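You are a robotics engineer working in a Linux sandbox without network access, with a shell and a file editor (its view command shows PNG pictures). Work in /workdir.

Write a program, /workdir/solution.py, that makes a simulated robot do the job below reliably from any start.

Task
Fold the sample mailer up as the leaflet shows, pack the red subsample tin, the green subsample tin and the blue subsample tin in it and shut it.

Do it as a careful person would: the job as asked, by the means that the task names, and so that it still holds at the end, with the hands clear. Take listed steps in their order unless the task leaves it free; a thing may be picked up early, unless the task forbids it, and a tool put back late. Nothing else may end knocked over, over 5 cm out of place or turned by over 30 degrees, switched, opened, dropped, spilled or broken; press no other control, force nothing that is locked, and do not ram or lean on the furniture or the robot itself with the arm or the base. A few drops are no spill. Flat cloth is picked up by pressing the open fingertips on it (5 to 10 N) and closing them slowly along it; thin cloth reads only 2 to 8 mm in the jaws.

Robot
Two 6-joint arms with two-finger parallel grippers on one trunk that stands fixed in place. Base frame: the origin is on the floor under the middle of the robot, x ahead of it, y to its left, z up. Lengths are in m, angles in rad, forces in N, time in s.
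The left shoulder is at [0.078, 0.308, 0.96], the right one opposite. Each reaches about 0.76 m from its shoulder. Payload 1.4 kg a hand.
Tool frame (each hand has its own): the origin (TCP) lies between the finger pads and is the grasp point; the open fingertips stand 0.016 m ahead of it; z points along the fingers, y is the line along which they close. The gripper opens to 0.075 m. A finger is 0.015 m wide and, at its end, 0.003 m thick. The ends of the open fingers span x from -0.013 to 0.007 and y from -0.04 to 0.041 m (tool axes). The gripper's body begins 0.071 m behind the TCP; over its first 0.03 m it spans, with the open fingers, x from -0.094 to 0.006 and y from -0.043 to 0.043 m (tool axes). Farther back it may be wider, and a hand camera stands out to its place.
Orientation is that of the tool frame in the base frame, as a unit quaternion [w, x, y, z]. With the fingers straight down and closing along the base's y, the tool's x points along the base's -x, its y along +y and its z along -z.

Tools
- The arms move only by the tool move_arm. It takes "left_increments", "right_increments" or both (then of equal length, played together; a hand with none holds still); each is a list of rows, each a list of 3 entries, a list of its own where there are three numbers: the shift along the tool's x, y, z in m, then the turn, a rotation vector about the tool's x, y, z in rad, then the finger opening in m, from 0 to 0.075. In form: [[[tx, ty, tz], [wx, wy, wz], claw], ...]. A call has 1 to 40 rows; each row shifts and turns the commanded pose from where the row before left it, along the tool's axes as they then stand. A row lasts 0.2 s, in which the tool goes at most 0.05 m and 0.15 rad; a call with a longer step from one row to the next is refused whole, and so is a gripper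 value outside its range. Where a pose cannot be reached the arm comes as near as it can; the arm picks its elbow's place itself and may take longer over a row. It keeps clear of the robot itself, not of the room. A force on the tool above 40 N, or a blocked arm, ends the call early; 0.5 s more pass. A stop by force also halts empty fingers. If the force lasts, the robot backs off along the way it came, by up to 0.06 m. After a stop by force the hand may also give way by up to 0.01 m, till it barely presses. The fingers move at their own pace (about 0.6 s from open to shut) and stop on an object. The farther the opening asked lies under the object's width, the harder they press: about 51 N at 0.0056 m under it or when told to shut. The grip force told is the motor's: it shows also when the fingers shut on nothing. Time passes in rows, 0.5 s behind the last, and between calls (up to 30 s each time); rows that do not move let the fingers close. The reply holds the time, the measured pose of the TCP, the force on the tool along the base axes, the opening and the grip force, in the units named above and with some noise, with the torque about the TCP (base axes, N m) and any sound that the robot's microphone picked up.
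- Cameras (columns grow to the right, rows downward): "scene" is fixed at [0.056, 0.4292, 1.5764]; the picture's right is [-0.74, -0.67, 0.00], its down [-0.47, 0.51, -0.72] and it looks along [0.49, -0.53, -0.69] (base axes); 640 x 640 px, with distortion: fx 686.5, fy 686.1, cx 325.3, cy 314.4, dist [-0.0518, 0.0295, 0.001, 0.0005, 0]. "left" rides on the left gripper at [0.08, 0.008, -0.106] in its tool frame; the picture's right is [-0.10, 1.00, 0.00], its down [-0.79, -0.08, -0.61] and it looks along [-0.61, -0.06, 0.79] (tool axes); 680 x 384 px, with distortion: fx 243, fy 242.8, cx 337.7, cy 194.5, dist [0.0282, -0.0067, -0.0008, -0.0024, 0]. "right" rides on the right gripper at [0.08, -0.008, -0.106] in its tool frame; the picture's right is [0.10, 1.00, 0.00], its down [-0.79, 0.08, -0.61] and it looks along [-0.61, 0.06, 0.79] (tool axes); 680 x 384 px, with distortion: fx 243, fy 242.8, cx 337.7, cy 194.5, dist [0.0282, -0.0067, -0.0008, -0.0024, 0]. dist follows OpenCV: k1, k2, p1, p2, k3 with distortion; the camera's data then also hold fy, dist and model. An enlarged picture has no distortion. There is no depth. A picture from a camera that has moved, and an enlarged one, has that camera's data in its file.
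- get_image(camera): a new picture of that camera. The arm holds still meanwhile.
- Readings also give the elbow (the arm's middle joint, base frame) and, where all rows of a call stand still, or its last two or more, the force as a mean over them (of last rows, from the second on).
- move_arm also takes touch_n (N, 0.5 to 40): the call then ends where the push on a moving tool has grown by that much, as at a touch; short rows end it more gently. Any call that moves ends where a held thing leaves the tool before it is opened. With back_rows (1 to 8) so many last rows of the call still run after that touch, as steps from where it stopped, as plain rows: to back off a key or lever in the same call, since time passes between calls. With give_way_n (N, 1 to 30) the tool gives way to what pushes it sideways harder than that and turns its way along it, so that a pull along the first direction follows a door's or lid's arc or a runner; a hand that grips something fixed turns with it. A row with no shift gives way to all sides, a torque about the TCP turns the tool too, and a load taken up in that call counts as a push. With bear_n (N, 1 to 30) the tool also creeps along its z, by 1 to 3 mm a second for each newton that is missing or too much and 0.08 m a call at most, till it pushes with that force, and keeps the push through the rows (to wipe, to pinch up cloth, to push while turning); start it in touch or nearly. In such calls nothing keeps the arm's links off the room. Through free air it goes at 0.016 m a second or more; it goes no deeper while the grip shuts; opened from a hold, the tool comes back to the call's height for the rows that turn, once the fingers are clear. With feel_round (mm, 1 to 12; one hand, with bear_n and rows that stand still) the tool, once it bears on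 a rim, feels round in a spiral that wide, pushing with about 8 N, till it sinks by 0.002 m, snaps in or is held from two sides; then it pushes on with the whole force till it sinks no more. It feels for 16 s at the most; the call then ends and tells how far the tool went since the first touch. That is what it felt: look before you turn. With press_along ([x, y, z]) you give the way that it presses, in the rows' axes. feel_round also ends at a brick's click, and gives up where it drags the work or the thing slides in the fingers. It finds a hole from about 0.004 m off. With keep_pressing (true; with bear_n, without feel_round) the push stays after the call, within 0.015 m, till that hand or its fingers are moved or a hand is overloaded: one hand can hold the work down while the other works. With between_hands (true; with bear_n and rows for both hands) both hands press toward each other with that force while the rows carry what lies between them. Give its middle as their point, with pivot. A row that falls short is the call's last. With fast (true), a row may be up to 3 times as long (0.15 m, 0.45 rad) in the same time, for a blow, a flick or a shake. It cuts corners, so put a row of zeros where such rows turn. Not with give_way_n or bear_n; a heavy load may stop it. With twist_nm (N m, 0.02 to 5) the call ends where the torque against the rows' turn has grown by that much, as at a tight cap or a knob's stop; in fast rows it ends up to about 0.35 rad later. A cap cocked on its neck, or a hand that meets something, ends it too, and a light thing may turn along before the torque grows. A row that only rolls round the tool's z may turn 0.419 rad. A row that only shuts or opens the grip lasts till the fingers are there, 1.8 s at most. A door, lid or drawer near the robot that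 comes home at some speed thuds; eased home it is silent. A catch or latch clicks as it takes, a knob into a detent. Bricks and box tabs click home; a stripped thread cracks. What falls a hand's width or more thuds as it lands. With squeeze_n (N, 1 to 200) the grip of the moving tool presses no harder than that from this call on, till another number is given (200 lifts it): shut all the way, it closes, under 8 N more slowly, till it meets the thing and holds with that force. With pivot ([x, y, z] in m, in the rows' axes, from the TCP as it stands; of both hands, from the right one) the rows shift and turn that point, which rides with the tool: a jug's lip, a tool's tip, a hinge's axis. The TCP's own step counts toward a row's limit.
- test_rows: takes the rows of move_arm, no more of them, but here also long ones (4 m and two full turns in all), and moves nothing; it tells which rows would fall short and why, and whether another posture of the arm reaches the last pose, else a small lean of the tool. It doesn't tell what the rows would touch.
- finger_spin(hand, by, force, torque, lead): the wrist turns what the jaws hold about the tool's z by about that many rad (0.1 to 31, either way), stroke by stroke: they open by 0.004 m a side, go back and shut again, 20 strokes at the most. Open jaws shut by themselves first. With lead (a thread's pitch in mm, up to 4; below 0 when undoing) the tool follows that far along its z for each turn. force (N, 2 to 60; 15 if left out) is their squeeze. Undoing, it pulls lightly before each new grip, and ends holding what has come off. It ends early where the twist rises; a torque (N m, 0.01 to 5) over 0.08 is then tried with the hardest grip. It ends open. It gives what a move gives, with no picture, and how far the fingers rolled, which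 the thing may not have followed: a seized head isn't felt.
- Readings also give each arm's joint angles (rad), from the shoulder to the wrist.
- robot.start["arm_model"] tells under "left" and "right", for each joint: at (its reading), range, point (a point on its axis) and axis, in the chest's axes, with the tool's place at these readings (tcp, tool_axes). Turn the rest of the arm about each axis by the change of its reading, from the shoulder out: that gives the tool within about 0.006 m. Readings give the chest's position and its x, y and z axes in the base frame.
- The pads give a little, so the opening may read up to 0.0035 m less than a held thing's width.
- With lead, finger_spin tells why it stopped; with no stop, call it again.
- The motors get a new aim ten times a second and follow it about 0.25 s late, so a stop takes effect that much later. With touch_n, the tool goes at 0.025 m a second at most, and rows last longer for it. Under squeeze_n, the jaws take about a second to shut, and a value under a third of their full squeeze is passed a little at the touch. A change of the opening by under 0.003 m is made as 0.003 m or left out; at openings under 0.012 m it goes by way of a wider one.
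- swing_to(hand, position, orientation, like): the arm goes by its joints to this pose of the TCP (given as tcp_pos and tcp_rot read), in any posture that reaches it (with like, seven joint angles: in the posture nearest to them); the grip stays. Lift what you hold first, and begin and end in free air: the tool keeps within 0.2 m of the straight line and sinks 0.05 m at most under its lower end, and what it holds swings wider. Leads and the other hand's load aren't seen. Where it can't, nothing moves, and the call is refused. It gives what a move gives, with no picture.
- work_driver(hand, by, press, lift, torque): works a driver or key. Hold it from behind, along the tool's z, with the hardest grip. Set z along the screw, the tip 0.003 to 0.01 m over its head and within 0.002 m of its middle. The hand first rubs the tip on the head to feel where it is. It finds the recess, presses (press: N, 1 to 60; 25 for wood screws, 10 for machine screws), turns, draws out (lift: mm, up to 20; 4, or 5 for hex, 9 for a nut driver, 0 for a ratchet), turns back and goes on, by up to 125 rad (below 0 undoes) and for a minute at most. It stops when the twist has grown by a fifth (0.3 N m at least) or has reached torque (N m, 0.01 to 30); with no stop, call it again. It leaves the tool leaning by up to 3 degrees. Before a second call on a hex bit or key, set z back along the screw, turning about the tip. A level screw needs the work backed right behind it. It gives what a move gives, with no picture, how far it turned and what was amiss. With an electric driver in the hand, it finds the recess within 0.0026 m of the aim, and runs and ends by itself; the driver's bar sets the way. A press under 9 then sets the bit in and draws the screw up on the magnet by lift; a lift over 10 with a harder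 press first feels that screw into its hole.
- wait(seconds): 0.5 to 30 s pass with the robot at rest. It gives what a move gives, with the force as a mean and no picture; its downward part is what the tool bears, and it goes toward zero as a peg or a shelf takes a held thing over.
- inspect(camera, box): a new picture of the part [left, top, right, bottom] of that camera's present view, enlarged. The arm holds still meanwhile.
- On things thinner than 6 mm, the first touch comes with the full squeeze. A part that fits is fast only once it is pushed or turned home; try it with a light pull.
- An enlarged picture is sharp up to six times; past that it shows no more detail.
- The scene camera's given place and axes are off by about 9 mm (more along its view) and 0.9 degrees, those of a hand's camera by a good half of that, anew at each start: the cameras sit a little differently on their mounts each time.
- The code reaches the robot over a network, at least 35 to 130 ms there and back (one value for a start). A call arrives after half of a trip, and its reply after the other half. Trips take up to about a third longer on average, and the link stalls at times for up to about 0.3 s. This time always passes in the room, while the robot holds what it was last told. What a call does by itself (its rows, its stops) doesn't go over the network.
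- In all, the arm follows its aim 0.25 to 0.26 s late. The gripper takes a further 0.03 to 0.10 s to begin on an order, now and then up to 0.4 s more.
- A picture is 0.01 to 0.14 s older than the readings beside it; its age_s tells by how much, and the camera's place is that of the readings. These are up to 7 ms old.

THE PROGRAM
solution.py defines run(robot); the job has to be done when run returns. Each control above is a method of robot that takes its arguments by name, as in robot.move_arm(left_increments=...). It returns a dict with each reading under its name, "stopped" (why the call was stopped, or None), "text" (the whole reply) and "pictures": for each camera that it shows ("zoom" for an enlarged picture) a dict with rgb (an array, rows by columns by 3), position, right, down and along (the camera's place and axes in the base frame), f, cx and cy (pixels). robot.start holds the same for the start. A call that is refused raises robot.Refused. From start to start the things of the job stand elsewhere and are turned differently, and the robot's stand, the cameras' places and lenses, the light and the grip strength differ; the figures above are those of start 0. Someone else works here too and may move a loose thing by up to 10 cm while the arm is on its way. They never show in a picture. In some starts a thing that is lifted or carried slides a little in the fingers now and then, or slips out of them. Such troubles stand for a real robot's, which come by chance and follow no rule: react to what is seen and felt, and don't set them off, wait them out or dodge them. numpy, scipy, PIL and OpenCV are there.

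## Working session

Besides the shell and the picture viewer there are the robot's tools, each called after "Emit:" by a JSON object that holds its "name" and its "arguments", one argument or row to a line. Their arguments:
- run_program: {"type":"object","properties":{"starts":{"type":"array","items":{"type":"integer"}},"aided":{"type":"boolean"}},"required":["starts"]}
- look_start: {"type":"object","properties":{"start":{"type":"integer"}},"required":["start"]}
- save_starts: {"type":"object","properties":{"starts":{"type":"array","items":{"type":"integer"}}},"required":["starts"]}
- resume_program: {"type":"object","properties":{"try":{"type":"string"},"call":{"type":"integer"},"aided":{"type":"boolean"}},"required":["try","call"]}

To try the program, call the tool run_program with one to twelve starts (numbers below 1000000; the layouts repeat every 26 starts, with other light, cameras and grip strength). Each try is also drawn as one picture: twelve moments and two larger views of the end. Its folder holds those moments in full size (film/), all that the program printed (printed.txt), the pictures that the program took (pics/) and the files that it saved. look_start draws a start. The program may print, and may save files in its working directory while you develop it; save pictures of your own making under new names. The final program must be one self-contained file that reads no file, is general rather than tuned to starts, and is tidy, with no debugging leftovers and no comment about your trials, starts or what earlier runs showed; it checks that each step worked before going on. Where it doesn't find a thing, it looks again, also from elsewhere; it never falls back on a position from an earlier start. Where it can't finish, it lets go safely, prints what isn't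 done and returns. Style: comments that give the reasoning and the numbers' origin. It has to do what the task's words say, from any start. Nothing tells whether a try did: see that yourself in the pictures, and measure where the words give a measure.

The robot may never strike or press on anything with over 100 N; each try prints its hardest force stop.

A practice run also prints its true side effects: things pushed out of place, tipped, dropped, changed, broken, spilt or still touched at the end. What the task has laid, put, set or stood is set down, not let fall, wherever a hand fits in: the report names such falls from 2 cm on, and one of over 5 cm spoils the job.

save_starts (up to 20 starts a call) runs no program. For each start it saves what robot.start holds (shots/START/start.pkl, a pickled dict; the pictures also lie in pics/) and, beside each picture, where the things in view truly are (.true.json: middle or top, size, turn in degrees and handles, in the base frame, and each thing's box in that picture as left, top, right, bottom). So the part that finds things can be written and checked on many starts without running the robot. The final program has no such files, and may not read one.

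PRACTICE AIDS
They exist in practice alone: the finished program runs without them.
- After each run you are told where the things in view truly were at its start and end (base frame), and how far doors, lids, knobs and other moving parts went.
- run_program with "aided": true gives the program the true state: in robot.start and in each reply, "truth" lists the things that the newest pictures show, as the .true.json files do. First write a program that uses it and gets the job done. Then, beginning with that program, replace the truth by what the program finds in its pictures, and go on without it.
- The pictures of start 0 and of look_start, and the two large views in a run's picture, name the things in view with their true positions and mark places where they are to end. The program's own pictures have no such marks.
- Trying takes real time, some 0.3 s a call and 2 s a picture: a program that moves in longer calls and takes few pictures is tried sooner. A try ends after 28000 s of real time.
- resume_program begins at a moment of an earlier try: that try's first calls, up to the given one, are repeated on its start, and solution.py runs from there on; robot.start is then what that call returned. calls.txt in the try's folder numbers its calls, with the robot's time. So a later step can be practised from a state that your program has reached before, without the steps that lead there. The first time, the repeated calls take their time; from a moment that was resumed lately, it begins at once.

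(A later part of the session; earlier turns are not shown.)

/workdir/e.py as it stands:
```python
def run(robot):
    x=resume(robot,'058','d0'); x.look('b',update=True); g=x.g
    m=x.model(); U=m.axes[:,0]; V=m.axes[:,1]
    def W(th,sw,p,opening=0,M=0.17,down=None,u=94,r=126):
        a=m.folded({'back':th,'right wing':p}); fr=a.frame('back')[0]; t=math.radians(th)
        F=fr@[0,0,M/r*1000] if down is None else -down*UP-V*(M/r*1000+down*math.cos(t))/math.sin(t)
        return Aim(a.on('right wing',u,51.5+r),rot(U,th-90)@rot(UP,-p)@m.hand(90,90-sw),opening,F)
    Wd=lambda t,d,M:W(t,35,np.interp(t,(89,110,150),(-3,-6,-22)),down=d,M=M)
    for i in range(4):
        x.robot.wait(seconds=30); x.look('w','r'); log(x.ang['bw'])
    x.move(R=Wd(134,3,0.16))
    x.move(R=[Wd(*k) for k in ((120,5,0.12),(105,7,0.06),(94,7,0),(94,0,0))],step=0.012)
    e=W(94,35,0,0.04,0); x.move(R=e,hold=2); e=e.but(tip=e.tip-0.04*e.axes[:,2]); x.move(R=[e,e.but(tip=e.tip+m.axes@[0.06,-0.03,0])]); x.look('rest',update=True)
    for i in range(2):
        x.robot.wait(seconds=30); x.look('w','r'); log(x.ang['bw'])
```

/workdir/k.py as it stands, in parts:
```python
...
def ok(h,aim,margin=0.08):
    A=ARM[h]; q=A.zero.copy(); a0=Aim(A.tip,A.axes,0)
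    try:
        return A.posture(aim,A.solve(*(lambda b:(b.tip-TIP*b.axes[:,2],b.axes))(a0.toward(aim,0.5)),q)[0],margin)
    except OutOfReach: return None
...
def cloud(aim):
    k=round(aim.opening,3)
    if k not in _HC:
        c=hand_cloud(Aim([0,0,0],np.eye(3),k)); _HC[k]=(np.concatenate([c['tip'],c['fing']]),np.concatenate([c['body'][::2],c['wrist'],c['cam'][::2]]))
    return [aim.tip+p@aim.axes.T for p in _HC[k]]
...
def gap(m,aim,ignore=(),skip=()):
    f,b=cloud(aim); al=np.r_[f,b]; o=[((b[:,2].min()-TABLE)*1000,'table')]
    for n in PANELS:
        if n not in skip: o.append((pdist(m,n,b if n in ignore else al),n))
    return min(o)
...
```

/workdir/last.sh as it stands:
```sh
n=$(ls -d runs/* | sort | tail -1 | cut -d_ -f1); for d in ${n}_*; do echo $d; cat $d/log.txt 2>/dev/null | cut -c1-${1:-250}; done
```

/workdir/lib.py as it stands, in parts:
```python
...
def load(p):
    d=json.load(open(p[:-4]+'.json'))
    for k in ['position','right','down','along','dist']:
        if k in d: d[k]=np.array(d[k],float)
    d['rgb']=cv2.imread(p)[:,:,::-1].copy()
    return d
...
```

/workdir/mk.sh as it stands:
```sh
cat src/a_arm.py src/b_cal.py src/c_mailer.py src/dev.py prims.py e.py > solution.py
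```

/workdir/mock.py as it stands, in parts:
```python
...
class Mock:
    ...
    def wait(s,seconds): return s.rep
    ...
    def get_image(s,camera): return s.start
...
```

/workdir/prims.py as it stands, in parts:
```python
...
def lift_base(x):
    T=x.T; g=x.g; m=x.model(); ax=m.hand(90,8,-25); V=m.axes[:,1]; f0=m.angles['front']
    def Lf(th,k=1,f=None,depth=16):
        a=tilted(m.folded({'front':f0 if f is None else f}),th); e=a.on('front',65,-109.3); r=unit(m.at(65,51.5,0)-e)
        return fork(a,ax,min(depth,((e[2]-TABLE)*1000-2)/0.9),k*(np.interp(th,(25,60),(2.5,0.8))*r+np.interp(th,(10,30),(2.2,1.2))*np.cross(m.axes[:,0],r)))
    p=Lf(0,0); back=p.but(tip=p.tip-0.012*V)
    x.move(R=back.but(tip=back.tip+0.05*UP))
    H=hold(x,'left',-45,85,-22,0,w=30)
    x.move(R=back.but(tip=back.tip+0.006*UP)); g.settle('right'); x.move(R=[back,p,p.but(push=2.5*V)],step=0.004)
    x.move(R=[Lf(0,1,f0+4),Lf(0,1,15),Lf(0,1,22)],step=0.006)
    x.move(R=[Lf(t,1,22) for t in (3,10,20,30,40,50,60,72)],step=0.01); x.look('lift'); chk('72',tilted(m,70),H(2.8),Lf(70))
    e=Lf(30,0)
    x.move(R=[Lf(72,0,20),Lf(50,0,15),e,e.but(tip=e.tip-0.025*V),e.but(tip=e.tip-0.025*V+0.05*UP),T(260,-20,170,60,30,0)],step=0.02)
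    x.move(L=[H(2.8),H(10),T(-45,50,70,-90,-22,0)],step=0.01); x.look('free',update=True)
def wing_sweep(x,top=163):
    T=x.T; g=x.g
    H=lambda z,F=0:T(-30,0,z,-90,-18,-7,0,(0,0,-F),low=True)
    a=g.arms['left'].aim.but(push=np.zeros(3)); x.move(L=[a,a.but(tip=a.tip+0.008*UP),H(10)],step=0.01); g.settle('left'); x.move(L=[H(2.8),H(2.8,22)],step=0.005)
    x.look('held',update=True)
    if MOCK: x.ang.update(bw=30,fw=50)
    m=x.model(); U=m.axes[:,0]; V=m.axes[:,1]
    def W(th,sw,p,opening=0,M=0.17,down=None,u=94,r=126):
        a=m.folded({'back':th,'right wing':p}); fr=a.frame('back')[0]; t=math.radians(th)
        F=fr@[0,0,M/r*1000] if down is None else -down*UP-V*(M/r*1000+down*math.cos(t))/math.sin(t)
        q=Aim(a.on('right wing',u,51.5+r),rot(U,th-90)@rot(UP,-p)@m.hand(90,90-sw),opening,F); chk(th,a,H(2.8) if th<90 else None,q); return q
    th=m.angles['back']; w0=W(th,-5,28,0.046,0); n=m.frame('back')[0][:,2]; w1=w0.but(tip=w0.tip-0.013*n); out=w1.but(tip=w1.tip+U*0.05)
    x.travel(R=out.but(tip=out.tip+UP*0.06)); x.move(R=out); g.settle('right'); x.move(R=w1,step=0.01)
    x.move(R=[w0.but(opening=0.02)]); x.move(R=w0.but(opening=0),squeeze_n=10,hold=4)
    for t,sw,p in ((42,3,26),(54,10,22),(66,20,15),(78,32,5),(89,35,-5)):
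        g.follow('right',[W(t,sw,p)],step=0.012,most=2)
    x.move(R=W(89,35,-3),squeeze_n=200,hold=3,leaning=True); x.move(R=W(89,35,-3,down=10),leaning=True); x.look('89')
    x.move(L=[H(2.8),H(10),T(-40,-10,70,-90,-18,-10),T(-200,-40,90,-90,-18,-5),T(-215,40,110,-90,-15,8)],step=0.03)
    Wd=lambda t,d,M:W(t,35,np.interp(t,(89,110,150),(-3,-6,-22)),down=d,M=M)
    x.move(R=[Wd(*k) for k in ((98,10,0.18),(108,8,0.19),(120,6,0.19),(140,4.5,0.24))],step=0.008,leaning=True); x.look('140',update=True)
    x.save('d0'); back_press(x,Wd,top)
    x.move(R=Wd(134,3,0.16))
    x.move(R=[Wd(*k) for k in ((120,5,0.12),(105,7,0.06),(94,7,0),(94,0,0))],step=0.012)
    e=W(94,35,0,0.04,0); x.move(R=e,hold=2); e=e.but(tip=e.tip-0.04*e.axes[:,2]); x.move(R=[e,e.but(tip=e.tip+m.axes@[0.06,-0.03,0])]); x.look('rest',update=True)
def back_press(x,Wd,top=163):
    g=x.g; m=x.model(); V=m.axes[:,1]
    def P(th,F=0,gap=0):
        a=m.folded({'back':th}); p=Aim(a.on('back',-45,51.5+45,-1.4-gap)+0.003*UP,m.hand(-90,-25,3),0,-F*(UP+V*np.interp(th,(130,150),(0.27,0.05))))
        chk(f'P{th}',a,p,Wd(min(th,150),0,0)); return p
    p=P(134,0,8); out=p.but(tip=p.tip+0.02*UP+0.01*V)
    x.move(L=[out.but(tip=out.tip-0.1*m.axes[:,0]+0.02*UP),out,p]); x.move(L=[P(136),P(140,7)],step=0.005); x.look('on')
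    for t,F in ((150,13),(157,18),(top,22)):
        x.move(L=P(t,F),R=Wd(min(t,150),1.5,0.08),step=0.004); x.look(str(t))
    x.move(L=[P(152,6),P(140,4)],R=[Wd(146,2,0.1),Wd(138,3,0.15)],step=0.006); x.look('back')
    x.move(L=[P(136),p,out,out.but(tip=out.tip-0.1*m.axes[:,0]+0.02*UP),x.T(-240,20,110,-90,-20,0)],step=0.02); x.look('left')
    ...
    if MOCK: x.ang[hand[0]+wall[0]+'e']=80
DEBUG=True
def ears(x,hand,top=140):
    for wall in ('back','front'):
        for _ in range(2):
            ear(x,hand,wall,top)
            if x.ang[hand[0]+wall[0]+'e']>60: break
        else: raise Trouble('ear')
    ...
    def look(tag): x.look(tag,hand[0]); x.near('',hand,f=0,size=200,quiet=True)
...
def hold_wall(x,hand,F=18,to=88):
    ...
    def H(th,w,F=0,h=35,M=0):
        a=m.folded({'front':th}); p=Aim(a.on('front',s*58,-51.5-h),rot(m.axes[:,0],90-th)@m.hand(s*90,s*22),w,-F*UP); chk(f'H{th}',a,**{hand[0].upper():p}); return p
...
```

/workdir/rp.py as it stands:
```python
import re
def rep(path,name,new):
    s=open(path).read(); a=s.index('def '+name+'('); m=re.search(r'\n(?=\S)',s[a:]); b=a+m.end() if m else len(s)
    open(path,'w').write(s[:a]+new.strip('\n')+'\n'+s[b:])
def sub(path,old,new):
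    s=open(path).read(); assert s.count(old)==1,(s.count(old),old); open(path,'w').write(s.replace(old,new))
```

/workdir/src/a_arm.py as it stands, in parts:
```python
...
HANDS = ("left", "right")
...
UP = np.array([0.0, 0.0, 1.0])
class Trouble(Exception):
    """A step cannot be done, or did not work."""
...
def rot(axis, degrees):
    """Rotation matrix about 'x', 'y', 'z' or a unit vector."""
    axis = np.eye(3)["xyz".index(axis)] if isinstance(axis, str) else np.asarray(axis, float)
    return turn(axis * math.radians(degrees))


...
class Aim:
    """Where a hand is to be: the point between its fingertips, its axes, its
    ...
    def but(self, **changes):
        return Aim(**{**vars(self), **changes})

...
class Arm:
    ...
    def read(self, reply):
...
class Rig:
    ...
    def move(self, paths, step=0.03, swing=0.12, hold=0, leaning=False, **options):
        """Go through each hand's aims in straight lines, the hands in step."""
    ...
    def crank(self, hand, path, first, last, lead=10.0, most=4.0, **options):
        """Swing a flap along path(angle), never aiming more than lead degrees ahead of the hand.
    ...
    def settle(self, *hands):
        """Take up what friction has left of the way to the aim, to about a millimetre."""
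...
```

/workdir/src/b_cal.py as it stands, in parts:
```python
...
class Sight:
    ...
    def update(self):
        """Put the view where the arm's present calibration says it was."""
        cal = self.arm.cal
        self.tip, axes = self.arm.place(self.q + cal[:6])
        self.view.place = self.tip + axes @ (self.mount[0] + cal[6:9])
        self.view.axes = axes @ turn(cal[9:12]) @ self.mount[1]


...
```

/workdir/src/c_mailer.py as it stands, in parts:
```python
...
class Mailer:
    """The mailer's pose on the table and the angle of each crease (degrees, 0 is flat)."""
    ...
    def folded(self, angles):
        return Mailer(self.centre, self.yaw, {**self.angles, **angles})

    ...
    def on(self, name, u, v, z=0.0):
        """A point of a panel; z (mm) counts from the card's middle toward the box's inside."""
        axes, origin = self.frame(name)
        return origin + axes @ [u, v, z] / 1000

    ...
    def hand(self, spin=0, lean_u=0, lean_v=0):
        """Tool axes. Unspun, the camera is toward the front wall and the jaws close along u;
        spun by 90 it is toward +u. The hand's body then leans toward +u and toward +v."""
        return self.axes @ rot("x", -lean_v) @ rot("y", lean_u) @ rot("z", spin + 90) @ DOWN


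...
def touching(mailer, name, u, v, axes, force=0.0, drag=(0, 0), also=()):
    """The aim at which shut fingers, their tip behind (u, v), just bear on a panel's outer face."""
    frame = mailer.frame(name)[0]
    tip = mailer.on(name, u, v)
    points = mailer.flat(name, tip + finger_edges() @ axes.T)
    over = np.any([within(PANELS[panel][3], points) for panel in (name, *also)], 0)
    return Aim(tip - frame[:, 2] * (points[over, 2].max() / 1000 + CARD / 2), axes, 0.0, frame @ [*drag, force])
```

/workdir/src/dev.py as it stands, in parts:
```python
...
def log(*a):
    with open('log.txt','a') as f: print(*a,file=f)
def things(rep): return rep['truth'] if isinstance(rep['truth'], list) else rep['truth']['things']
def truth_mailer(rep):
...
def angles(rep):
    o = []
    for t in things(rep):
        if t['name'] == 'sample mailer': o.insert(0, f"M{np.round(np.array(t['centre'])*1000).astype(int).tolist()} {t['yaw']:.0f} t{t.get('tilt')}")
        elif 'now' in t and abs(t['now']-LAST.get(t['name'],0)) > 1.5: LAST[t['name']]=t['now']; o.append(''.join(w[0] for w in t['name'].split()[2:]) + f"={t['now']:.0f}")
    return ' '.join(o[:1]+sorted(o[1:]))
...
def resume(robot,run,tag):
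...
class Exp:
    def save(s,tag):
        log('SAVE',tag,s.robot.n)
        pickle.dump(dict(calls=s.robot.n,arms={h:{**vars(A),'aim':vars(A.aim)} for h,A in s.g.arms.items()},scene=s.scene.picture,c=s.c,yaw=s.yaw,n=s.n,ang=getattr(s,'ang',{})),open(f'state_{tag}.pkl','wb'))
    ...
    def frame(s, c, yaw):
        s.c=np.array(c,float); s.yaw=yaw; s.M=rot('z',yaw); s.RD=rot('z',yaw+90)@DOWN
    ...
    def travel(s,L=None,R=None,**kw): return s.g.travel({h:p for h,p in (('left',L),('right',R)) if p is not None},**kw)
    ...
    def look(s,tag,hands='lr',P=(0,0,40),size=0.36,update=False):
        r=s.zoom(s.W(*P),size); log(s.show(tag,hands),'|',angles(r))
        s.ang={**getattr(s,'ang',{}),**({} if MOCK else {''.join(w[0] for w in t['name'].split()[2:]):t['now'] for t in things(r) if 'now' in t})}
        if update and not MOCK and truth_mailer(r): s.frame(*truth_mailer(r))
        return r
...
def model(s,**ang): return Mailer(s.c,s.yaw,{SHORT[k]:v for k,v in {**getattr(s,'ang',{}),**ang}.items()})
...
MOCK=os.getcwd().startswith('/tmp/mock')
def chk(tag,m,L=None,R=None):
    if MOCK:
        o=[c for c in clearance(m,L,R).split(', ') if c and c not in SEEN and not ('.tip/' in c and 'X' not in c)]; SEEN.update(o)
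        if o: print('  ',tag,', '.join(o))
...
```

```bash
cd /workdir && python3 - <<'E'
from rp import *
sub('e.py',"""    for i in range(4):
        x.robot.wait(seconds=30); x.look('w','r'); log(x.ang['bw'])
""","")
sub('e.py',"""    for i in range(2):
        x.robot.wait(seconds=30); x.look('w','r'); log(x.ang['bw'])
""","""    r=x.robot.get_image(camera='right'); log(angles(r))
""")
E
sh mk.sh && python3 mock.py 15 | grep -E "LR|ok|call"
```

```text
15 ok 4 6
```

Emit:
{"name": "resume_program", "arguments": {
  "try": "058_start15",
  "call": 100,
  "aided": true
}}

```text
start 15: the program ran to its end; ended at 166 s after 7 calls; force stops 0; side effects: none; picture: runs/060_start15/film.png
truly, at the start (base frame, m): sample mailer middle [0.427, -0.042, 0.741], turned -97.0 degrees; subsample tin middle [0.498, 0.216, 0.749], turned -120.0 degrees; sample mailer inside top [0.431, -0.042, 0.743], turned -97.0 degrees; subsample tin middle [0.609, 0.157, 0.749], turned -179.0 degrees; subsample tin middle [0.563, -0.313, 0.749], turned -100.0 degrees; sample mailer left front ear middle [0.361, 0.079, 0.741], turned to -0.0 degrees (shut 90.0, open 0.0); sample mailer left inner wall middle [0.448, 0.144, 0.741], turned to -0.0 degrees (shut 90.0, open 0.0); sample mailer left wall top middle [0.445, 0.112, 0.741], turned to -0.0 degrees (shut 90.0, open 0.0); sample mailer left outer wall middle [0.441, 0.08, 0.741], turned to -0.0 degrees (shut 90.0, open 0.0); sample mailer right front ear middle [0.336, -0.144, 0.741], turned to -0.0 degrees (shut 90.0, open 0.0); sample mailer front wall middle [0.347, -0.032, 0.741], turned to 0.0 degrees (shut 90.0, open 0.0); sample mailer right outer wall middle [0.413, -0.163, 0.741], turned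 to -0.0 degrees (shut 90.0, open 0.0); sample mailer left back ear middle [0.518, 0.061, 0.741], turned to 0.0 degrees (shut 90.0, open 0.0); sample mailer right wall top middle [0.409, -0.195, 0.741], turned to -0.0 degrees (shut 90.0, open 0.0); sample mailer right inner wall middle [0.406, -0.227, 0.741], turned to -0.0 degrees (shut 90.0, open 0.0); sample mailer right back ear middle [0.493, -0.162, 0.741], turned to 0.0 degrees (shut 90.0, open 0.0)
truly, at the end (base frame, m): sample mailer middle [0.404, -0.04, 0.741], turned -100.0 degrees; subsample tin middle [0.498, 0.216, 0.749], turned -120.0 degrees; sample mailer inside top [0.407, -0.04, 0.743], turned -100.0 degrees; subsample tin middle [0.609, 0.157, 0.749], turned -179.0 degrees; subsample tin middle [0.563, -0.313, 0.749], turned -100.0 degrees; sample mailer right lid wing middle [0.475, -0.157, 0.842], turned to 0.5 degrees (shut 90.0, open 0.0); sample mailer left inner wall middle [0.436, 0.143, 0.748], turned to 13.4 degrees (shut 90.0, open 0.0); sample mailer left lid wing middle [0.512, 0.046, 0.842], turned to 0.5 degrees (shut 90.0, open 0.0); sample mailer left wall top middle [0.431, 0.113, 0.742], turned to -0.8 degrees (shut 90.0, open 0.0); sample mailer left back ear middle [0.485, 0.06, 0.767], turned to -0.8 degrees (shut 90.0, open 0.0); sample mailer right back ear middle [0.445, -0.161, 0.767], turned to -0.8 degrees (shut 90.0, open 0.0); sample mailer right inner wall middle [0.371, -0.222, 0.748], turned to 13.1 degrees (shut 90.0, open 0.0); sample mailer right wall top middle [0.376, -0.192, 0.742], turned to -0.7 degrees (shut 90.0, open 0.0); sample mailer left outer wall middle [0.425, 0.081, 0.742], turned to 0.1 degrees (shut 90.0, open 0.0); sample mailer right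 outer wall middle [0.382, -0.16, 0.742], turned to 0.2 degrees (shut 90.0, open 0.0); sample mailer right front ear middle [0.317, -0.138, 0.764], turned to 0.1 degrees (shut 90.0, open 0.0)
truly, parts that move: sample mailer left front ear turns from 90 (shut) to 0 (open) degrees: -0 at the start, -0 to -0 on the way, -0 at the end; sample mailer left inner wall turns from 90 (shut) to 0 (open) degrees: -0 at the start, -0 to 13.4 on the way, 13.4 at the end; sample mailer left wall top turns from 90 (shut) to 0 (open) degrees: -0 at the start, -0.8 to -0 on the way, -0.8 at the end; sample mailer left outer wall turns from 90 (shut) to 0 (open) degrees: -0 at the start, -0 to 0.1 on the way, 0.1 at the end; sample mailer right front ear turns from 90 (shut) to 0 (open) degrees: -0 at the start, -0 to 0.1 on the way, 0.1 at the end; sample mailer front wall turns from 90 (shut) to 0 (open) degrees: 0 at the start, 0 to 53.6 on the way, 53.4 at the end; sample mailer right outer wall turns from 90 (shut) to 0 (open) degrees: -0 at the start, -0 to 0.6 on the way, 0.2 at the end; sample mailer left back ear turns from 90 (shut) to 0 (open) degrees: 0 at the start, -0.9 to 0 on the way, -0.8 at the end
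```

```bash
cd /workdir && sh last.sh 200
```

```text
runs/060_start15
b | l e[-1 -1 -3] w0.0 g41 F[-1 -9 -2] P[0.0 0.0 0.0] | r e[1 5 3] w2.0 g55 F[2 1 5] P[-0.2 1.7 0.1] | M[425, -39, 741] -95 t0 fw=54 l=5 liw=13 riw=13 rlw=-17
rest | l e[-2 -1 -2] w0.0 g42 F[-1 -7 -1] P[0.0 0.0 0.0] | r e[2 0 -2] w40.0 g0 F[0 5 -0] P[0.0 0.0 0.0] | M[404, -40, 741] -100 t0 rlw=0
M[404, -40, 741] -100 t0
```

```bash
cd /workdir && cat > e.py <<'E'
def run(robot):
    import time
    x=resume(robot,'058','c'); x.look('b',update=True); g=x.g
    m=x.model(); V=m.axes[:,1]; W=0.026
    def Fk(t,k=1):
        ax=m.hand(90,28,-40); a=m.folded({'front':t}); fr=a.frame('front')[0]
        return Aim(a.on('front',40,-51.5-48,-1.4)+ax[:,1]*np.sign(ax[:,1]@V)*W/2,ax,W,k*(fr@[0,0,3.2]))
    e=Fk(40,0); x.move(R=[e.but(tip=e.tip-0.015*V+0.04*UP),e.but(tip=e.tip-0.015*V),e])
    global DEBUG; DEBUG=False
    for T in (0,5,15,30,60,180,420):
        x.move(R=[Fk(55,0),Fk(70,0.4),Fk(85,0.7),Fk(98,0.9)]); g.crank('right',Fk,98,106,lead=16); x.look('top','r')
        t0=time.time()
        while T>0: x.robot.wait(seconds=min(T,30)); T-=30
        x.look(f'dwelt {time.time()-t0:.0f}','r')
        x.move(R=[Fk(t,0) for t in (90,70,55,42)],step=0.015); x.look('rest','r'); log(x.ang['fw'])
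E
sh mk.sh && python3 mock.py 15 | grep -E "LR|ok|call"
```

```text
15 ok 22 30
```

Emit:
{"name": "resume_program", "arguments": {
  "try": "058_start15",
  "call": 75,
  "aided": true
}}

```text
start 15: the program ran to its end; ended at 878 s after 69 calls; force stops 0; side effects: mailer is still touched; mailer front is still touched; picture: runs/061_start15/film.png
truly, at the start (base frame, m): sample mailer middle [0.427, -0.042, 0.741], turned -97.0 degrees; subsample tin middle [0.498, 0.216, 0.749], turned -120.0 degrees; sample mailer inside top [0.431, -0.042, 0.743], turned -97.0 degrees; subsample tin middle [0.609, 0.157, 0.749], turned -179.0 degrees; subsample tin middle [0.563, -0.313, 0.749], turned -100.0 degrees; sample mailer left front ear middle [0.361, 0.079, 0.741], turned to -0.0 degrees (shut 90.0, open 0.0); sample mailer left inner wall middle [0.448, 0.144, 0.741], turned to -0.0 degrees (shut 90.0, open 0.0); sample mailer left wall top middle [0.445, 0.112, 0.741], turned to -0.0 degrees (shut 90.0, open 0.0); sample mailer left outer wall middle [0.441, 0.08, 0.741], turned to -0.0 degrees (shut 90.0, open 0.0); sample mailer right front ear middle [0.336, -0.144, 0.741], turned to -0.0 degrees (shut 90.0, open 0.0); sample mailer front wall middle [0.347, -0.032, 0.741], turned to 0.0 degrees (shut 90.0, open 0.0); sample mailer right outer wall middle [0.413, -0.163, 0.741], turned to -0.0 degrees (shut 90.0, open 0.0); sample mailer left back ear middle [0.518, 0.061, 0.741], turned to 0.0 degrees (shut 90.0, open 0.0); sample mailer right wall top middle [0.409, -0.195, 0.741], turned to -0.0 degrees (shut 90.0, open 0.0); sample mailer right inner wall middle [0.406, -0.227, 0.741], turned to -0.0 degrees (shut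 90.0, open 0.0); sample mailer right back ear middle [0.493, -0.162, 0.741], turned to 0.0 degrees (shut 90.0, open 0.0)
truly, at the end (base frame, m): sample mailer middle [0.431, -0.037, 0.741], turned -92.0 degrees; subsample tin middle [0.498, 0.216, 0.749], turned -120.0 degrees; sample mailer inside top [0.435, -0.037, 0.743], turned -92.0 degrees; subsample tin middle [0.609, 0.157, 0.749], turned -179.0 degrees; subsample tin middle [0.563, -0.313, 0.749], turned -100.0 degrees; sample mailer front wall middle [0.364, -0.034, 0.766], turned to 57.8 degrees (shut 90.0, open 0.0); sample mailer back wall middle [0.508, -0.04, 0.756], turned to 30.1 degrees (shut 90.0, open 0.0); sample mailer right front ear middle [0.361, -0.147, 0.765], turned to 0.1 degrees (shut 90.0, open 0.0); sample mailer left outer wall middle [0.436, 0.085, 0.742], turned to 0.2 degrees (shut 90.0, open 0.0); sample mailer left back ear middle [0.511, 0.072, 0.755], turned to 0.1 degrees (shut 90.0, open 0.0); sample mailer left front ear middle [0.369, 0.078, 0.765], turned to 0.0 degrees (shut 90.0, open 0.0); sample mailer left wall top middle [0.437, 0.118, 0.742], turned to -0.5 degrees (shut 90.0, open 0.0); sample mailer right outer wall middle [0.426, -0.159, 0.742], turned to 0.1 degrees (shut 90.0, open 0.0); sample mailer lid middle [0.576, -0.043, 0.795], turned to -0.2 degrees (shut 90.0, open 0.0); sample mailer left lid wing middle [0.58, 0.06, 0.796], turned to 0.2 degrees (shut 90.0, open 0.0); sample mailer left inner wall middle [0.438, 0.149, 0.748], turned to 13.3 degrees (shut 90.0, open 0.0)
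truly, parts that move: sample mailer left front ear turns from 90 (shut) to 0 (open) degrees: -0 at the start, -0 to -0 on the way, 0 at the end; sample mailer left inner wall turns from 90 (shut) to 0 (open) degrees: -0 at the start, -0 to 13.4 on the way, 13.3 at the end; sample mailer left wall top turns from 90 (shut) to 0 (open) degrees: -0 at the start, -0.8 to -0 on the way, -0.5 at the end; sample mailer left outer wall turns from 90 (shut) to 0 (open) degrees: -0 at the start, -0 to 1.2 on the way, 0.2 at the end; sample mailer right front ear turns from 90 (shut) to 0 (open) degrees: -0 at the start, -0 to 0.1 on the way, 0.1 at the end; sample mailer front wall turns from 90 (shut) to 0 (open) degrees: 0 at the start, 0 to 112.3 on the way, 57.8 at the end; sample mailer right outer wall turns from 90 (shut) to 0 (open) degrees: -0 at the start, -0 to 1.1 on the way, 0.1 at the end; sample mailer left back ear turns from 90 (shut) to 0 (open) degrees: 0 at the start, 0 to 0.3 on the way, 0.1 at the end
```

```bash
cd /workdir && sh last.sh 200 | sed 's/|.*|/|/'
```

```text
runs/061_start15
b | M[427, -40, 741] -96 t0 bw=30 fw=54 liw=13 riw=13
top | M[427, -40, 741] -96 t0 fw=108
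dwelt 0 | M[427, -40, 741] -96 t0
rest | M[427, -40, 741] -96 t0 fw=57
57.3
top | M[427, -40, 741] -96 t0 fw=108
dwelt 2 | M[427, -40, 741] -96 t0
rest | M[427, -40, 741] -96 t0 fw=63
63.0
top | M[427, -39, 741] -96 t0 fw=110
dwelt 7 | M[428, -39, 741] -96 t0
rest | M[428, -39, 741] -96 t0 fw=63
63.1
top | M[428, -39, 741] -96 t0 fw=107
dwelt 13 | M[428, -39, 741] -95 t0 fw=109
rest | M[428, -39, 741] -95 t0 fw=61
60.9
top | M[428, -39, 741] -95 t0 fw=109
dwelt 32 | M[428, -39, 741] -95 t0 fw=112
rest | M[428, -39, 741] -95 t0 fw=62
62.1
top | M[428, -39, 741] -95 t0 fw=108
dwelt 99 | M[429, -38, 741] -94 t0 fw=112
rest | M[429, -38, 741] -94 t0 fw=62
61.9
top | M[429, -38, 741] -94 t0 fw=108
dwelt 206 | M[431, -37, 741] -92 t0 fw=112
rest | M[431, -37, 741] -92 t0 fw=58
57.8
```

```bash
cd /workdir && python3 - <<'E'
from rp import *
rep('prims.py','ear','''
def ear(x,hand,wall,top=138,r=32):
    g=x.g; s=g.arms[hand].side; other=HANDS[s<0]; m=x.model(); U=m.axes[:,0]*s; sv=1 if wall=='back' else -1
    name=f'{hand} {wall} ear'
    def E(t,F=1.6,gap=0):
        a=m.folded({name:t})
        k,cs=((90,120),((75,90),(45,42),(-10,0))) if sv<0 else ((0,30,60,85,120),((0,0,40,70,75),(55,52,42,38,38),(-24,-30,-40,-34,-32)))
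        spin,lu,lv=[np.interp(t,k,c) for c in cs]
        p=touching(a,name,s*(90+r),sv*(51.5+22),m.hand(s*spin,s*lu,lv),F); p=p.but(tip=p.tip-gap*a.frame(name)[0][:,2])
        if t<=top: chk(f'{name} {t}',a,**{hand[0].upper():p,other[0].upper():g.arms[other].aim})
        return p
    t0=m.angles[name]; p=E(t0,0,0.01); out=p.but(tip=p.tip+0.04*U+0.01*UP)
    x.g.travel({hand:out.but(tip=out.tip+0.01*UP)}); g.move({hand:[out,p]})
    g.crank(hand,E,t0,top,lead=20,most=2.5); x.robot.wait(seconds=6)
    x.look(name,hand[0])
    e=E(70,0); g.move({hand:[E(110,0),E(90,0),e,e.but(tip=e.tip+0.04*U),e.but(tip=e.tip+0.08*U+0.05*UP)]},step=0.02); x.look('rest',hand[0],update=True)
    if MOCK: x.ang[hand[0]+wall[0]+'e']=80
''')
sub('prims.py',"""step=0.004); x.look(str(t))
""","""step=0.004)
    x.robot.wait(seconds=8); x.look('pressed')
""")
s=open('prims.py').read()
a=s.index("    x.save('d0'); back_press"); b=s.index('def back_press')
open('prims.py','w').write(s)
sub('prims.py',"def wing_sweep(x,top=163):\n    T=x.T; g=x.g\n","def wing_sweep(x,top=163,skip=False):\n    T=x.T; g=x.g\n")
sub('prims.py',"    a=g.arms['left'].aim.but(push=np.zeros(3)); x.move(L=[a,a.but(tip=a.tip+0.008*UP),H(10)],step=0.01); g.settle('left'); x.move(L=[H(2.8),H(2.8,22)],step=0.005)\n    x.look('held',update=True)\n","    a=g.arms['left'].aim.but(push=np.zeros(3)); x.move(L=[a,a.but(tip=a.tip+0.008*UP),H(10)],step=0.01); g.settle('left'); x.move(L=[H(2.8),H(2.8,20)],step=0.005)\n    x.look('held',update=True)\n")
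sub('prims.py',",skip=False","")
# bw from the wing when the back wall itself is not in view
sub('src/dev.py',"""        if update and not MOCK""","""        T={t['name']:t for t in things(r)}
        if not MOCK and 'sample mailer back wall' not in T and truth_mailer(r):
            c,yaw=truth_mailer(r)
            for k in ('sample mailer lid','sample mailer left lid wing','sample mailer right lid wing'):
                if k in T and abs(T[k]['now'])<3 and abs(s.ang.get('l',0))<3:
                    p=(np.array(T[k]['centre'])-c)@rot('z',yaw)*1000; s.ang['bw']=math.degrees(math.atan2(p[2]-1.4,p[1]-51.5)); log(f"   bw~{s.ang['bw']:.0f}"); break
        if update and not MOCK""")
E
cat > e.py <<'E'
def run(robot):
    x=resume(robot,'058','c'); x.look('b',update=True); g=x.g
    wing_sweep(x); x.save('d')
    if MOCK: x.ang.update(bw=88,fw=50,rbe=-12,lbe=-12)
    hold_wall(x,'left'); x.save('e')
    if MOCK: x.ang.update(fw=88)
    ears(x,'right'); x.save('f')
E
sh mk.sh && python3 mock.py 15 | cut -c1-150
```

```text
   42 R.tip/right wing X9, R.fing/right wing X11
   78 R.fing/right wing X10
   89 R.fing/right wing 1
   P134 R.tip/right wing X1, R.fing/right wing 2
   P150 R.fing/right wing 5
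   H50 L.tip/front X9, L.fing/front 3
   right back ear -12.0 R.fing/right back ear 2
   right back ear -8.0 R.fing/right back ear 3
   right back ear -2.0 R.fing/right back ear 4
   right back ear 2.0 R.fing/right back ear 5
   right back ear 6.0 R.fing/right back ear 6
   right back ear 34.0 R.body/right wing 6
   right back ear 36.0 R.body/right wing 2
   right back ear 38.0 R.body/right wing X7
   right back ear 40.0 R.fing/right wing 4, R.body/right wing X12
   right back ear 42.0 R.fing/right wing 0, R.body/right wing X13
   right back ear 44.0 R.body/right wing X11, R.cam/table 6
   right back ear 46.0 R.body/right wing X9, R.cam/table 5
   right back ear 48.0 R.cam/table 4
   right back ear 52.0 R.body/right wing X8
   right back ear 58.0 R.fing/right wing 6, R.body/right wing X5
   right back ear 60.0 R.body/right wing X4
   right back ear 64.0 R.body/right wing X2
   right back ear 66.0 R.body/right wing X1
   right back ear 68.0 R.body/right wing 1
   right back ear 70.0 R.body/right wing 3
   right back ear 90.0 R.body/right front ear 6
   right back ear 92.0 R.body/right front ear 5
   right back ear 102.0 R.body/right front ear 4
   right back ear 132.0 LR body 24
   right back ear 134.0 LR body 23
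   right back ear 138.0 LR body 22
   right back ear 140.0 LR body 21
   right front ear 134.1 R.fing/right front ear 6
   right front ear 136.1 R.fing/right front ear 5
15 ok 54 93
```

```bash
cd /workdir && cat > s1.py <<'E'
exec(open('k.py').read())
import itertools
m=Mailer((0.42,-0.04,0.74),-97,{'back':90,'front':88,'right inner':13,'left inner':13,'right wing':-2})
hold=Aim(m.on('front',-58,-51.5-35),rot(m.axes[:,0],2)@m.hand(-90,-22),0)
name='right back ear'
for t in (-12,15,40,65,90,115,138):
    a=m.folded({name:t}); res=[]
    for spin,lu,lv in itertools.product((-30,-15,0,15,30,60,90),(15,25,35,45,55),(-20,-30,-40,-50)):
        p=touching(a,name,122,51.5+20,m.hand(spin,lu,lv))
        off=np.linalg.norm(p.tip-a.on(name,122,71.5))*1000
        if off>9 or ok('right',p) is None: continue
        gp=gap(a,p,ignore=(name,))
        if gp[0]>5: res.append((spin,lu,lv,round(gp[0])))
    print(t,' '.join(f'{s},{u},{v}:{g}' for s,u,v,g in res if g>=7))
E
time python3 s1.py
```

```text
-12 
15 -30,45,-20:14
40 -30,35,-30:9 -30,45,-20:15 -30,45,-30:14 -30,45,-40:9 -15,45,-20:10 -15,45,-30:11 -15,45,-40:11 0,55,-20:7 0,55,-30:7
65 -30,25,-50:12 -30,35,-40:9 -30,35,-50:13 -30,45,-20:12 -30,45,-30:13 -30,45,-40:11 -15,45,-40:7 -15,55,-20:9
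90 -30,15,-50:8 -30,25,-50:8 -30,35,-50:7 -30,45,-50:9 -30,55,-30:9 -15,15,-50:10 0,15,-50:8 90,35,-20:11 90,45,-20:12
115 -15,15,-50:8 90,35,-20:9 90,45,-20:9
138 90,45,-30:7
real	0m8.106s
user	0m7.908s
sys	0m0.273s
```

```bash
cd /workdir && cat > s1.py <<'E'
exec(open('k.py').read())
import itertools
m=Mailer((0.42,-0.04,0.74),-97,{'back':91,'front':88,'right inner':13,'left inner':13,'right wing':-2})
hold=Aim(m.on('front',-58,-51.5-35),rot(m.axes[:,0],2)@m.hand(-90,-22),0)
from scipy.spatial import cKDTree
HT=cKDTree(np.concatenate(cloud(hold)))
name='right back ear'
S=(-30,-15,0,15,30,45,60,75,90); LU=(20,28,36,44,52,60); LV=(-10,-20,-30,-40,-50); TS=(-12,10,30,50,70,90,110,125,140)
C=np.full((len(TS),len(S),len(LU),len(LV)),-9.)
for i,t in enumerate(TS):
    a=m.folded({name:t})
    for (j,spin),(k,lu),(l,lv) in itertools.product(enumerate(S),enumerate(LU),enumerate(LV)):
        p=touching(a,name,122,51.5+22,m.hand(spin,lu,lv))
        off=np.linalg.norm(p.tip-a.on(name,122,73.5))*1000
        if off>18 or ok('right',p) is None: continue
        C[i,j,k,l]=min(gap(a,p,ignore=(name,))[0],HT.query(np.concatenate(cloud(p))[::3])[0].min()*1000-10)
pickle.dump(C,open('/tmp/C.pkl','wb'))
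from scipy.ndimage import maximum_filter
B=[C[0]]
for i in range(1,len(TS)): B.append(np.minimum(C[i],maximum_filter(B[-1],3,mode='constant',cval=-9)))
idx=np.array(np.unravel_index((B[-1]+C[-1]*1e-3).argmax(),B[-1].shape))
for i in range(len(TS)-1,-1,-1):
    print(TS[i],S[idx[0]],LU[idx[1]],LV[idx[2]],round(C[i][tuple(idx)],1),round(B[i][tuple(idx)],1),'best',round(C[i].max(),1),[z[k] for z,k in zip((S,LU,LV),np.unravel_index(C[i].argmax(),C[i].shape))])
    if i:
        c=[tuple(np.clip(idx+d,0,np.array(C.shape[1:])-1)) for d in itertools.product((-1,0,1),repeat=3)]
        idx=np.array(max(c,key=lambda z:min(B[i-1][z],B[-1].max())+1e-2*C[i-1][z]))
E
time python3 s1.py
```

```text
140 75 36 -30 8.7 0.0 best 8.7 [75, 36, -30]
125 75 44 -30 7.8 0.0 best 7.8 [75, 44, -30]
110 90 52 -20 8.6 0.0 best 10.4 [90, 20, -20]
90 90 44 -20 10.8 0.0 best 10.8 [90, 44, -20]
70 75 44 -30 12.4 0.0 best 14.6 [-30, 36, -50]
50 90 44 -30 13.4 0.0 best 15.6 [-30, 28, -50]
30 90 52 -30 7.4 0.0 best 16.5 [-30, 44, -30]
10 75 44 -20 0.0 0.0 best 14.7 [15, 60, -10]
-12 60 36 -10 0.0 0.0 best 19.8 [-30, 36, -10]
real	0m42.799s
user	0m41.650s
sys	0m0.924s
```

```bash
cd /workdir && python3 - <<'E'
import pickle,numpy as np
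C=pickle.load(open('/tmp/C.pkl','rb'))
S=(-30,-15,0,15,30,45,60,75,90); LU=(20,28,36,44,52,60); LV=(-10,-20,-30,-40,-50); TS=(-12,10,30,50,70,90,110,125,140)
for j in (0,1,2):
  print('spin',S[j],'cols lv',LV)
  for k in range(1,6): print(LU[k],' | '.join(' '.join(f'{c:2.0f}' if c>0 else ' .' for c in C[i,j,k]) for i in range(6)))
for j in (7,8):
  print('spin',S[j],TS[2:])
  for k in range(1,6): print(LU[k],' | '.join(' '.join(f'{c:2.0f}' if c>0 else ' .' for c in C[i,j,k]) for i in range(2,9)))
E
```

```text
spin -30 cols lv (-10, -20, -30, -40, -50)
28 14  .  .  .  . |  1  .  .  .  . |  .  0  3  8  . |  .  .  1  8 16 |  .  .  .  3 11 |  .  .  .  .  5
36 20  .  .  .  . |  5  2  6 10  . |  1  6 10 13 11 |  2  5  7 12 13 |  0  1  2  8 15 |  .  .  .  1  7
44 19 13  .  .  . | 11 11 15 11  . | 10 13 16 11  5 | 10 12 15 12  6 |  6  8 10 13  8 |  0  1  2  5  9
52  5 14 10  .  . |  5 10  8  3  . |  5  9  8  3  . |  4  8  9  4  0 |  4  9 11  6  2 |  4  8  8  7  5
60  .  4  3  .  . |  .  1  .  .  . |  .  .  .  .  . |  .  .  1  .  . |  .  .  3  .  . |  .  2  6  2  .
spin -15 cols lv (-10, -20, -30, -40, -50)
28  6  .  .  .  . |  .  .  .  .  . |  .  .  .  .  . |  .  .  .  .  2 |  .  .  .  .  2 |  .  .  .  .  3
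36  9  .  .  .  . |  .  1  3  .  . |  1  1  3  6  7 |  .  2  1  3  6 |  .  .  .  .  6 |  .  .  .  .  1
44 11  5  .  .  . |  8 10 11  .  . |  9 10 11 13  0 |  6  6  7 10  0 |  .  .  .  3  . |  .  .  .  .  .
52 17 15  .  .  . | 13 11  8  5  . | 13 11  8  5  . | 13 12  9  6  . |  8  7  7  8  . |  1  1  .  .  .
60  9 11  .  .  . |  4  2  .  .  . |  3  2  .  .  . |  3  3  1  .  . |  5  5  3  1  . |  7  7  3  4  .
spin 0 cols lv (-10, -20, -30, -40, -50)
28  .  .  .  .  . |  .  .  .  .  . |  .  .  .  .  . |  .  .  .  .  . |  .  .  .  .  4 |  .  .  .  .  3
36  .  .  .  .  . |  .  .  .  .  . |  .  .  .  .  . |  .  .  .  .  . |  .  .  .  .  . |  .  .  .  .  .
44  6  5  .  .  . |  7  7  6  .  . |  5  2  3  4  . |  .  .  .  .  . |  .  .  .  .  . |  .  .  .  .  .
52 14 14  .  .  . | 13 13 12  0  . | 13 12 11  .  . |  9  6  7  .  . |  1  .  0  .  . |  .  .  .  .  .
60 16 15  .  .  . |  4  6  8  .  . |  4  3  3  .  . |  5  4  4  .  . |  7  6  6  .  . |  0  .  .  .  .
spin 75 (30, 50, 70, 90, 110, 125, 140)
28  .  .  .  .  . |  .  .  .  .  . |  .  .  9  6  . |  .  .  6  .  . |  .  .  3  .  . |  .  .  5  .  . |  .  .  1  .  .
36  .  .  .  .  . |  .  .  1  .  . |  .  . 12  6  . |  .  .  7  .  . |  .  .  5  .  . |  .  .  5  .  . |  .  .  9  .  .
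44  .  .  .  .  . |  .  .  4 10  . |  .  . 12  7  . |  .  0  9  .  . |  .  0  7  .  . |  .  .  8  .  . |  .  .  6  2  .
52  .  .  .  .  . |  .  .  .  .  . |  .  .  .  .  . |  .  1  .  .  . |  .  1  .  .  . |  .  .  .  .  . |  .  .  .  .  .
60  .  .  .  .  . |  .  .  .  .  . |  .  .  .  .  . |  .  .  .  .  . |  .  .  .  .  . |  .  .  .  .  . |  .  .  .  .  .
spin 90 (30, 50, 70, 90, 110, 125, 140)
28  .  .  .  .  . |  .  .  .  .  . |  .  5 10  .  . |  . 10  3  .  . |  . 10  .  .  . |  .  6  2  .  . |  .  0  4  .  .
36  .  .  .  .  . |  .  .  .  .  . |  .  6 10  .  . |  . 10  3  .  . |  .  8  2  .  . |  .  4  4  .  . |  .  .  7  .  .
44  .  .  .  .  . |  .  0 13 10  . |  .  8 12  0  . |  . 11  3  .  . |  .  8  2  .  . |  .  3  3  .  . |  .  .  5  0  .
52  .  .  7  .  . |  .  4  8  6  2 |  .  9  7  2  . |  .  9  5  .  . |  .  9  4  .  . |  .  4  5  .  . |  .  .  3  .  .
60  .  .  .  .  . |  .  .  .  .  . |  .  .  .  .  . |  .  .  .  .  . |  .  .  .  .  . |  .  .  .  .  . |  .  .  .  .  .
```

```bash
cd /workdir && python3 - <<'E'
from rp import *
rep('prims.py','ear','''
def ear(x,hand,wall,top=138,r=32):
    g=x.g; s=g.arms[hand].side; other=HANDS[s<0]; m=x.model(); U=m.axes[:,0]*s; sv=1 if wall=='back' else -1
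    name=f'{hand} {wall} ear'; t0=m.angles[name]
    if sv<0: P=((90,75,45,-10),(120,90,42,0))
    elif t0<38: P=((-12,-30,42,-14),(10,-30,44,-28),(50,-30,44,-30),(70,-30,46,-36),(92,-30,50,-34)); top=94
    else: P=((45,80,45,-32),(70,80,43,-28),(110,80,42,-26),(138,80,38,-30))
    def E(t,F=1.6,gap=0):
        a=m.folded({name:t}); k,*cs=zip(*P)
        spin,lu,lv=[np.interp(t,k,c) for c in cs]
        p=touching(a,name,s*(90+r),sv*(51.5+22),m.hand(s*spin,s*lu,lv),F); p=p.but(tip=p.tip-gap*a.frame(name)[0][:,2])
        if t<=top: chk(f'{name} {t}',a,**{hand[0].upper():p,other[0].upper():g.arms[other].aim})
        return p
    p=E(t0,0,0.009); out=p.but(tip=p.tip+0.04*U+0.01*UP)
    x.g.travel({hand:out.but(tip=out.tip+0.01*UP)}); g.move({hand:[out,p]})
    g.crank(hand,E,t0,top,lead=20,most=2.5); x.robot.wait(seconds=6)
    x.look(name,hand[0])
    e=E(top-62,0); g.move({hand:[E(top-25,0),E(top-45,0),e,e.but(tip=e.tip+0.04*U),e.but(tip=e.tip+0.08*U+0.05*UP)]},step=0.02); x.look('rest',hand[0],update=True)
    if MOCK: x.ang[hand[0]+wall[0]+'e']=top-50
''')
rep('prims.py','ears','''
def ears(x,hand,top=138):
    for wall in ('back','front'):
        for _ in range(3):
            ear(x,hand,wall,top)
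            if x.ang[hand[0]+wall[0]+'e']>68: break
        else: raise Trouble('ear')
''')
E
sed -i 's/^DEBUG=True/DEBUG=False/' prims.py; grep -n "^DEBUG" prims.py; sh mk.sh && python3 mock.py 15 | cut -c1-150 | awk 'NR>6' | tail -22
```

```text
124:DEBUG=False
   right back ear -12.0 R.fing/right back ear 3
   right back ear -10.0 R.fing/right back ear 4
   right back ear 4.0 R.fing/right back ear 5
   right back ear 18.0 R.fing/right back ear 6
   right back ear 90.0 R.body/right wing 5
   right back ear 94.0 R.body/right wing 4
   right back ear 136.0 LR body 24
   right back ear 138.0 LR body 23
   right front ear 134.1 R.fing/right front ear 6
   right front ear 136.1 R.fing/right front ear 5
15 ok 59 102
```

Emit:
{"name": "resume_program", "arguments": {
  "try": "058_start15",
  "call": 75,
  "aided": true
}}

```text
start 15: the program ran to its end; ended at 258 s after 84 calls; force stops 0; side effects: mailer front is still touched; picture: runs/062_start15/film.png
truly, at the start (base frame, m): sample mailer middle [0.427, -0.042, 0.741], turned -97.0 degrees; subsample tin middle [0.498, 0.216, 0.749], turned -120.0 degrees; sample mailer inside top [0.431, -0.042, 0.743], turned -97.0 degrees; subsample tin middle [0.609, 0.157, 0.749], turned -179.0 degrees; subsample tin middle [0.563, -0.313, 0.749], turned -100.0 degrees; sample mailer left front ear middle [0.361, 0.079, 0.741], turned to -0.0 degrees (shut 90.0, open 0.0); sample mailer left inner wall middle [0.448, 0.144, 0.741], turned to -0.0 degrees (shut 90.0, open 0.0); sample mailer left wall top middle [0.445, 0.112, 0.741], turned to -0.0 degrees (shut 90.0, open 0.0); sample mailer left outer wall middle [0.441, 0.08, 0.741], turned to -0.0 degrees (shut 90.0, open 0.0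); sample mailer right front ear middle [0.336, -0.144, 0.741], turned to -0.0 degrees (shut 90.0, open 0.0); sample mailer front wall middle [0.347, -0.032, 0.741], turned to 0.0 degrees (shut 90.0, open 0.0); sample mailer right outer wall middle [0.413, -0.163, 0.741], turned to -0.0 degrees (shut 90.0, open 0.0); sample mailer left back ear middle [0.518, 0.061, 0.741], turned to 0.0 degrees (shut 90.0, open 0.0); sample mailer right wall top middle [0.409, -0.195, 0.741], turned to -0.0 degrees (shut 90.0, open 0.0); sample mailer right inner wall middle [0.406, -0.227, 0.741], turned to -0.0 degrees (shut 90.0, open 0.0); sample mailer right back ear middle [0.493, -0.162, 0.741], turned to 0.0 degrees (shut 90.0, open 0.0)
truly, at the end (base frame, m): sample mailer middle [0.435, -0.041, 0.742], turned -94.0 degrees; subsample tin middle [0.498, 0.216, 0.749], turned -120.0 degrees; sample mailer inside top [0.439, -0.041, 0.743], turned -94.0 degrees; subsample tin middle [0.609, 0.157, 0.749], turned -179.0 degrees; subsample tin middle [0.563, -0.313, 0.749], turned -100.0 degrees; sample mailer left front ear middle [0.391, 0.075, 0.769], turned to 0.0 degrees (shut 90.0, open 0.0); sample mailer front wall middle [0.383, -0.037, 0.77], turned to 88.4 degrees (shut 90.0, open 0.0); sample mailer right inner wall middle [0.422, -0.226, 0.748], turned to 13.1 degrees (shut 90.0, open 0.0); sample mailer left outer wall middle [0.444, 0.082, 0.742], turned to 0.4 degrees (shut 90.0, open 0.0); sample mailer right wall top middle [0.424, -0.195, 0.742], turned to -0.4 degrees (shut 90.0, open 0.0); sample mailer right outer wall middle [0.427, -0.163, 0.742], turned to 0.0 degrees (shut 90.0, open 0.0); sample mailer right front ear middle [0.399, -0.132, 0.77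], turned to 81.7 degrees (shut 90.0, open 0.0); sample mailer right back ear middle [0.464, -0.138, 0.773], turned to 77.8 degrees (shut 90.0, open 0.0); sample mailer left back ear middle [0.511, 0.063, 0.766], turned to -32.1 degrees (shut 90.0, open 0.0); sample mailer back wall middle [0.492, -0.045, 0.77], turned to 78.6 degrees (shut 90.0, open 0.0); sample mailer left inner wall middle [0.448, 0.144, 0.748], turned to 13.4 degrees (shut 90.0, open 0.0)
truly, parts that move: sample mailer left front ear turns from 90 (shut) to 0 (open) degrees: -0 at the start, -0 to -0 on the way, 0 at the end; sample mailer left inner wall turns from 90 (shut) to 0 (open) degrees: -0 at the start, -0 to 13.4 on the way, 13.4 at the end; sample mailer left wall top turns from 90 (shut) to 0 (open) degrees: -0 at the start, -0.8 to -0 on the way, -0.7 at the end; sample mailer left outer wall turns from 90 (shut) to 0 (open) degrees: -0 at the start, -0 to 0.7 on the way, 0.4 at the end; sample mailer right front ear turns from 90 (shut) to 0 (open) degrees: -0 at the start, -0 to 139.6 on the way, 81.7 at the end; sample mailer front wall turns from 90 (shut) to 0 (open) degrees: 0 at the start, 0 to 88.4 on the way, 88.4 at the end; sample mailer right outer wall turns from 90 (shut) to 0 (open) degrees: -0 at the start, -0 to 0.8 on the way, 0 at the end; sample mailer left back ear turns from 90 (shut) to 0 (open) degrees: 0 at the start, -65.1 to 0.3 on the way, -32.1 at the end
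```

```bash
cd /workdir && sh last.sh 200
```

```text
runs/062_start15
b | l e[3 -4 -5] w36.0 g0 F[3 4 25] P[0.0 0.0 -22.0] | r e[0 2 1] w0.0 g42 F[-0 -5 -1] P[0.0 0.0 0.0] | M[427, -40, 741] -96 t0 bw=30 fw=54 liw=13 riw=13
held | l e[3 -5 -4] w0.0 g42 F[1 -2 22] P[0.0 -0.0 -20.0] | r e[-1 -1 1] w0.0 g42 F[-1 -4 -0] P[0.0 0.0 0.0] | M[427, -40, 741] -96 t0
89 | l e[3 -6 -4] w0.0 g41 F[1 1 23] P[0.0 -0.0 -20.0] | r e[3 5 -1] w2.0 g54 F[2 3 11] P[-0.0 -1.3 -8.0] | M[425, -40, 741] -97 t0 bw=80 l=8 rlw=-3 tf=-8
140 | l e[0 -1 -1] w0.0 g41 F[-1 -8 -1] P[0.0 0.0 0.0] | r e[1 4 4] w2.0 g54 F[2 -1 6] P[-0.1 2.2 -0.2] | M[424, -39, 741] -95 t0 l=5 rlw=-17 tf=-1
SAVE d0 101
on | l e[0 6 -4] w0.0 g41 F[3 7 3] P[-0.0 -1.1 -7.0] | r e[0 4 2] w2.0 g54 F[1 -0 5] P[-0.0 2.2 -0.2] | M[425, -38, 741] -95 t0 bw=138 l=3 lbe=-3 rbe=-3
pressed | l e[2 8 3] w0.0 g42 F[-1 4 26] P[0.0 -1.1 -22.0] | r e[0 3 2] w2.0 g54 F[-2 0 3] P[0.0 1.3 -1.5] | M[423, -39, 741] -95 t0 bw=159 l=-11 lbe=-65 rbe=-65 rlw=-21
back | l e[-2 0 -4] w0.0 g41 F[-2 -6 3] P[0.0 -0.6 -4.0] | r e[-1 -0 -1] w2.0 g54 F[-2 -2 -3] P[0.0 1.6 -3.0] | M[421, -37, 741] -94 t0 bw=138 l=-1 lbe=-32 rbe=-32 rlw=-16
left | l e[-1 -3 1] w0.0 g42 F[0 7 1] P[0.0 0.0 0.0] | r e[-0 1 1] w2.0 g53 F[-0 -2 -2] P[0.0 1.6 -3.0] | M[422, -37, 741] -94 t0 bw=136 l=1
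rest | l e[-3 -3 1] w0.0 g42 F[1 6 -1] P[0.0 0.0 0.0] | r e[2 -2 -2] w40.0 g0 F[1 6 -0] P[0.0 0.0 0.0] | M[435, -40, 742] -95 t0 rlw=-3
   bw~93
SAVE d 118
pinch | l e[2 -1 -1] w2.6 g54 F[-1 -1 19] P[0.0 -0.0 -18.0] | M[436, -41, 742] -94 t0 bw=92 fw=88
SAVE e 125
right back ear | r e[-1 4 1] w0.0 g42 F[2 -5 3] P[-1.1 2.5 0.3] | M[435, -41, 742] -94 t0 rbe=102
rest | r e[3 3 1] w0.0 g42 F[-1 -2 -3] P[0.0 0.0 0.0] | M[435, -41, 742] -94 t0 rbe=59
right back ear | r e[-5 7 7] w0.0 g41 F[2 -2 2] P[-0.7 -1.5 0.1] | M[435, -41, 742] -94 t0 bw=79 rbe=133
rest | r e[1 2 -0] w0.0 g42 F[-2 -1 -4] P[0.0 0.0 0.0] | M[435, -41, 742] -94 t0 rbe=78
right front ear | r e[4 -4 -4] w0.0 g42 F[1 6 -3] P[-0.8 -2.4 0.3] | M[435, -41, 742] -94 t0 rfe=140
rest | r e[2 4 3] w0.0 g41 F[-1 -1 -3] P[0.0 0.0 0.0] | M[435, -41, 742] -94 t0 rfe=82
SAVE f 159
```

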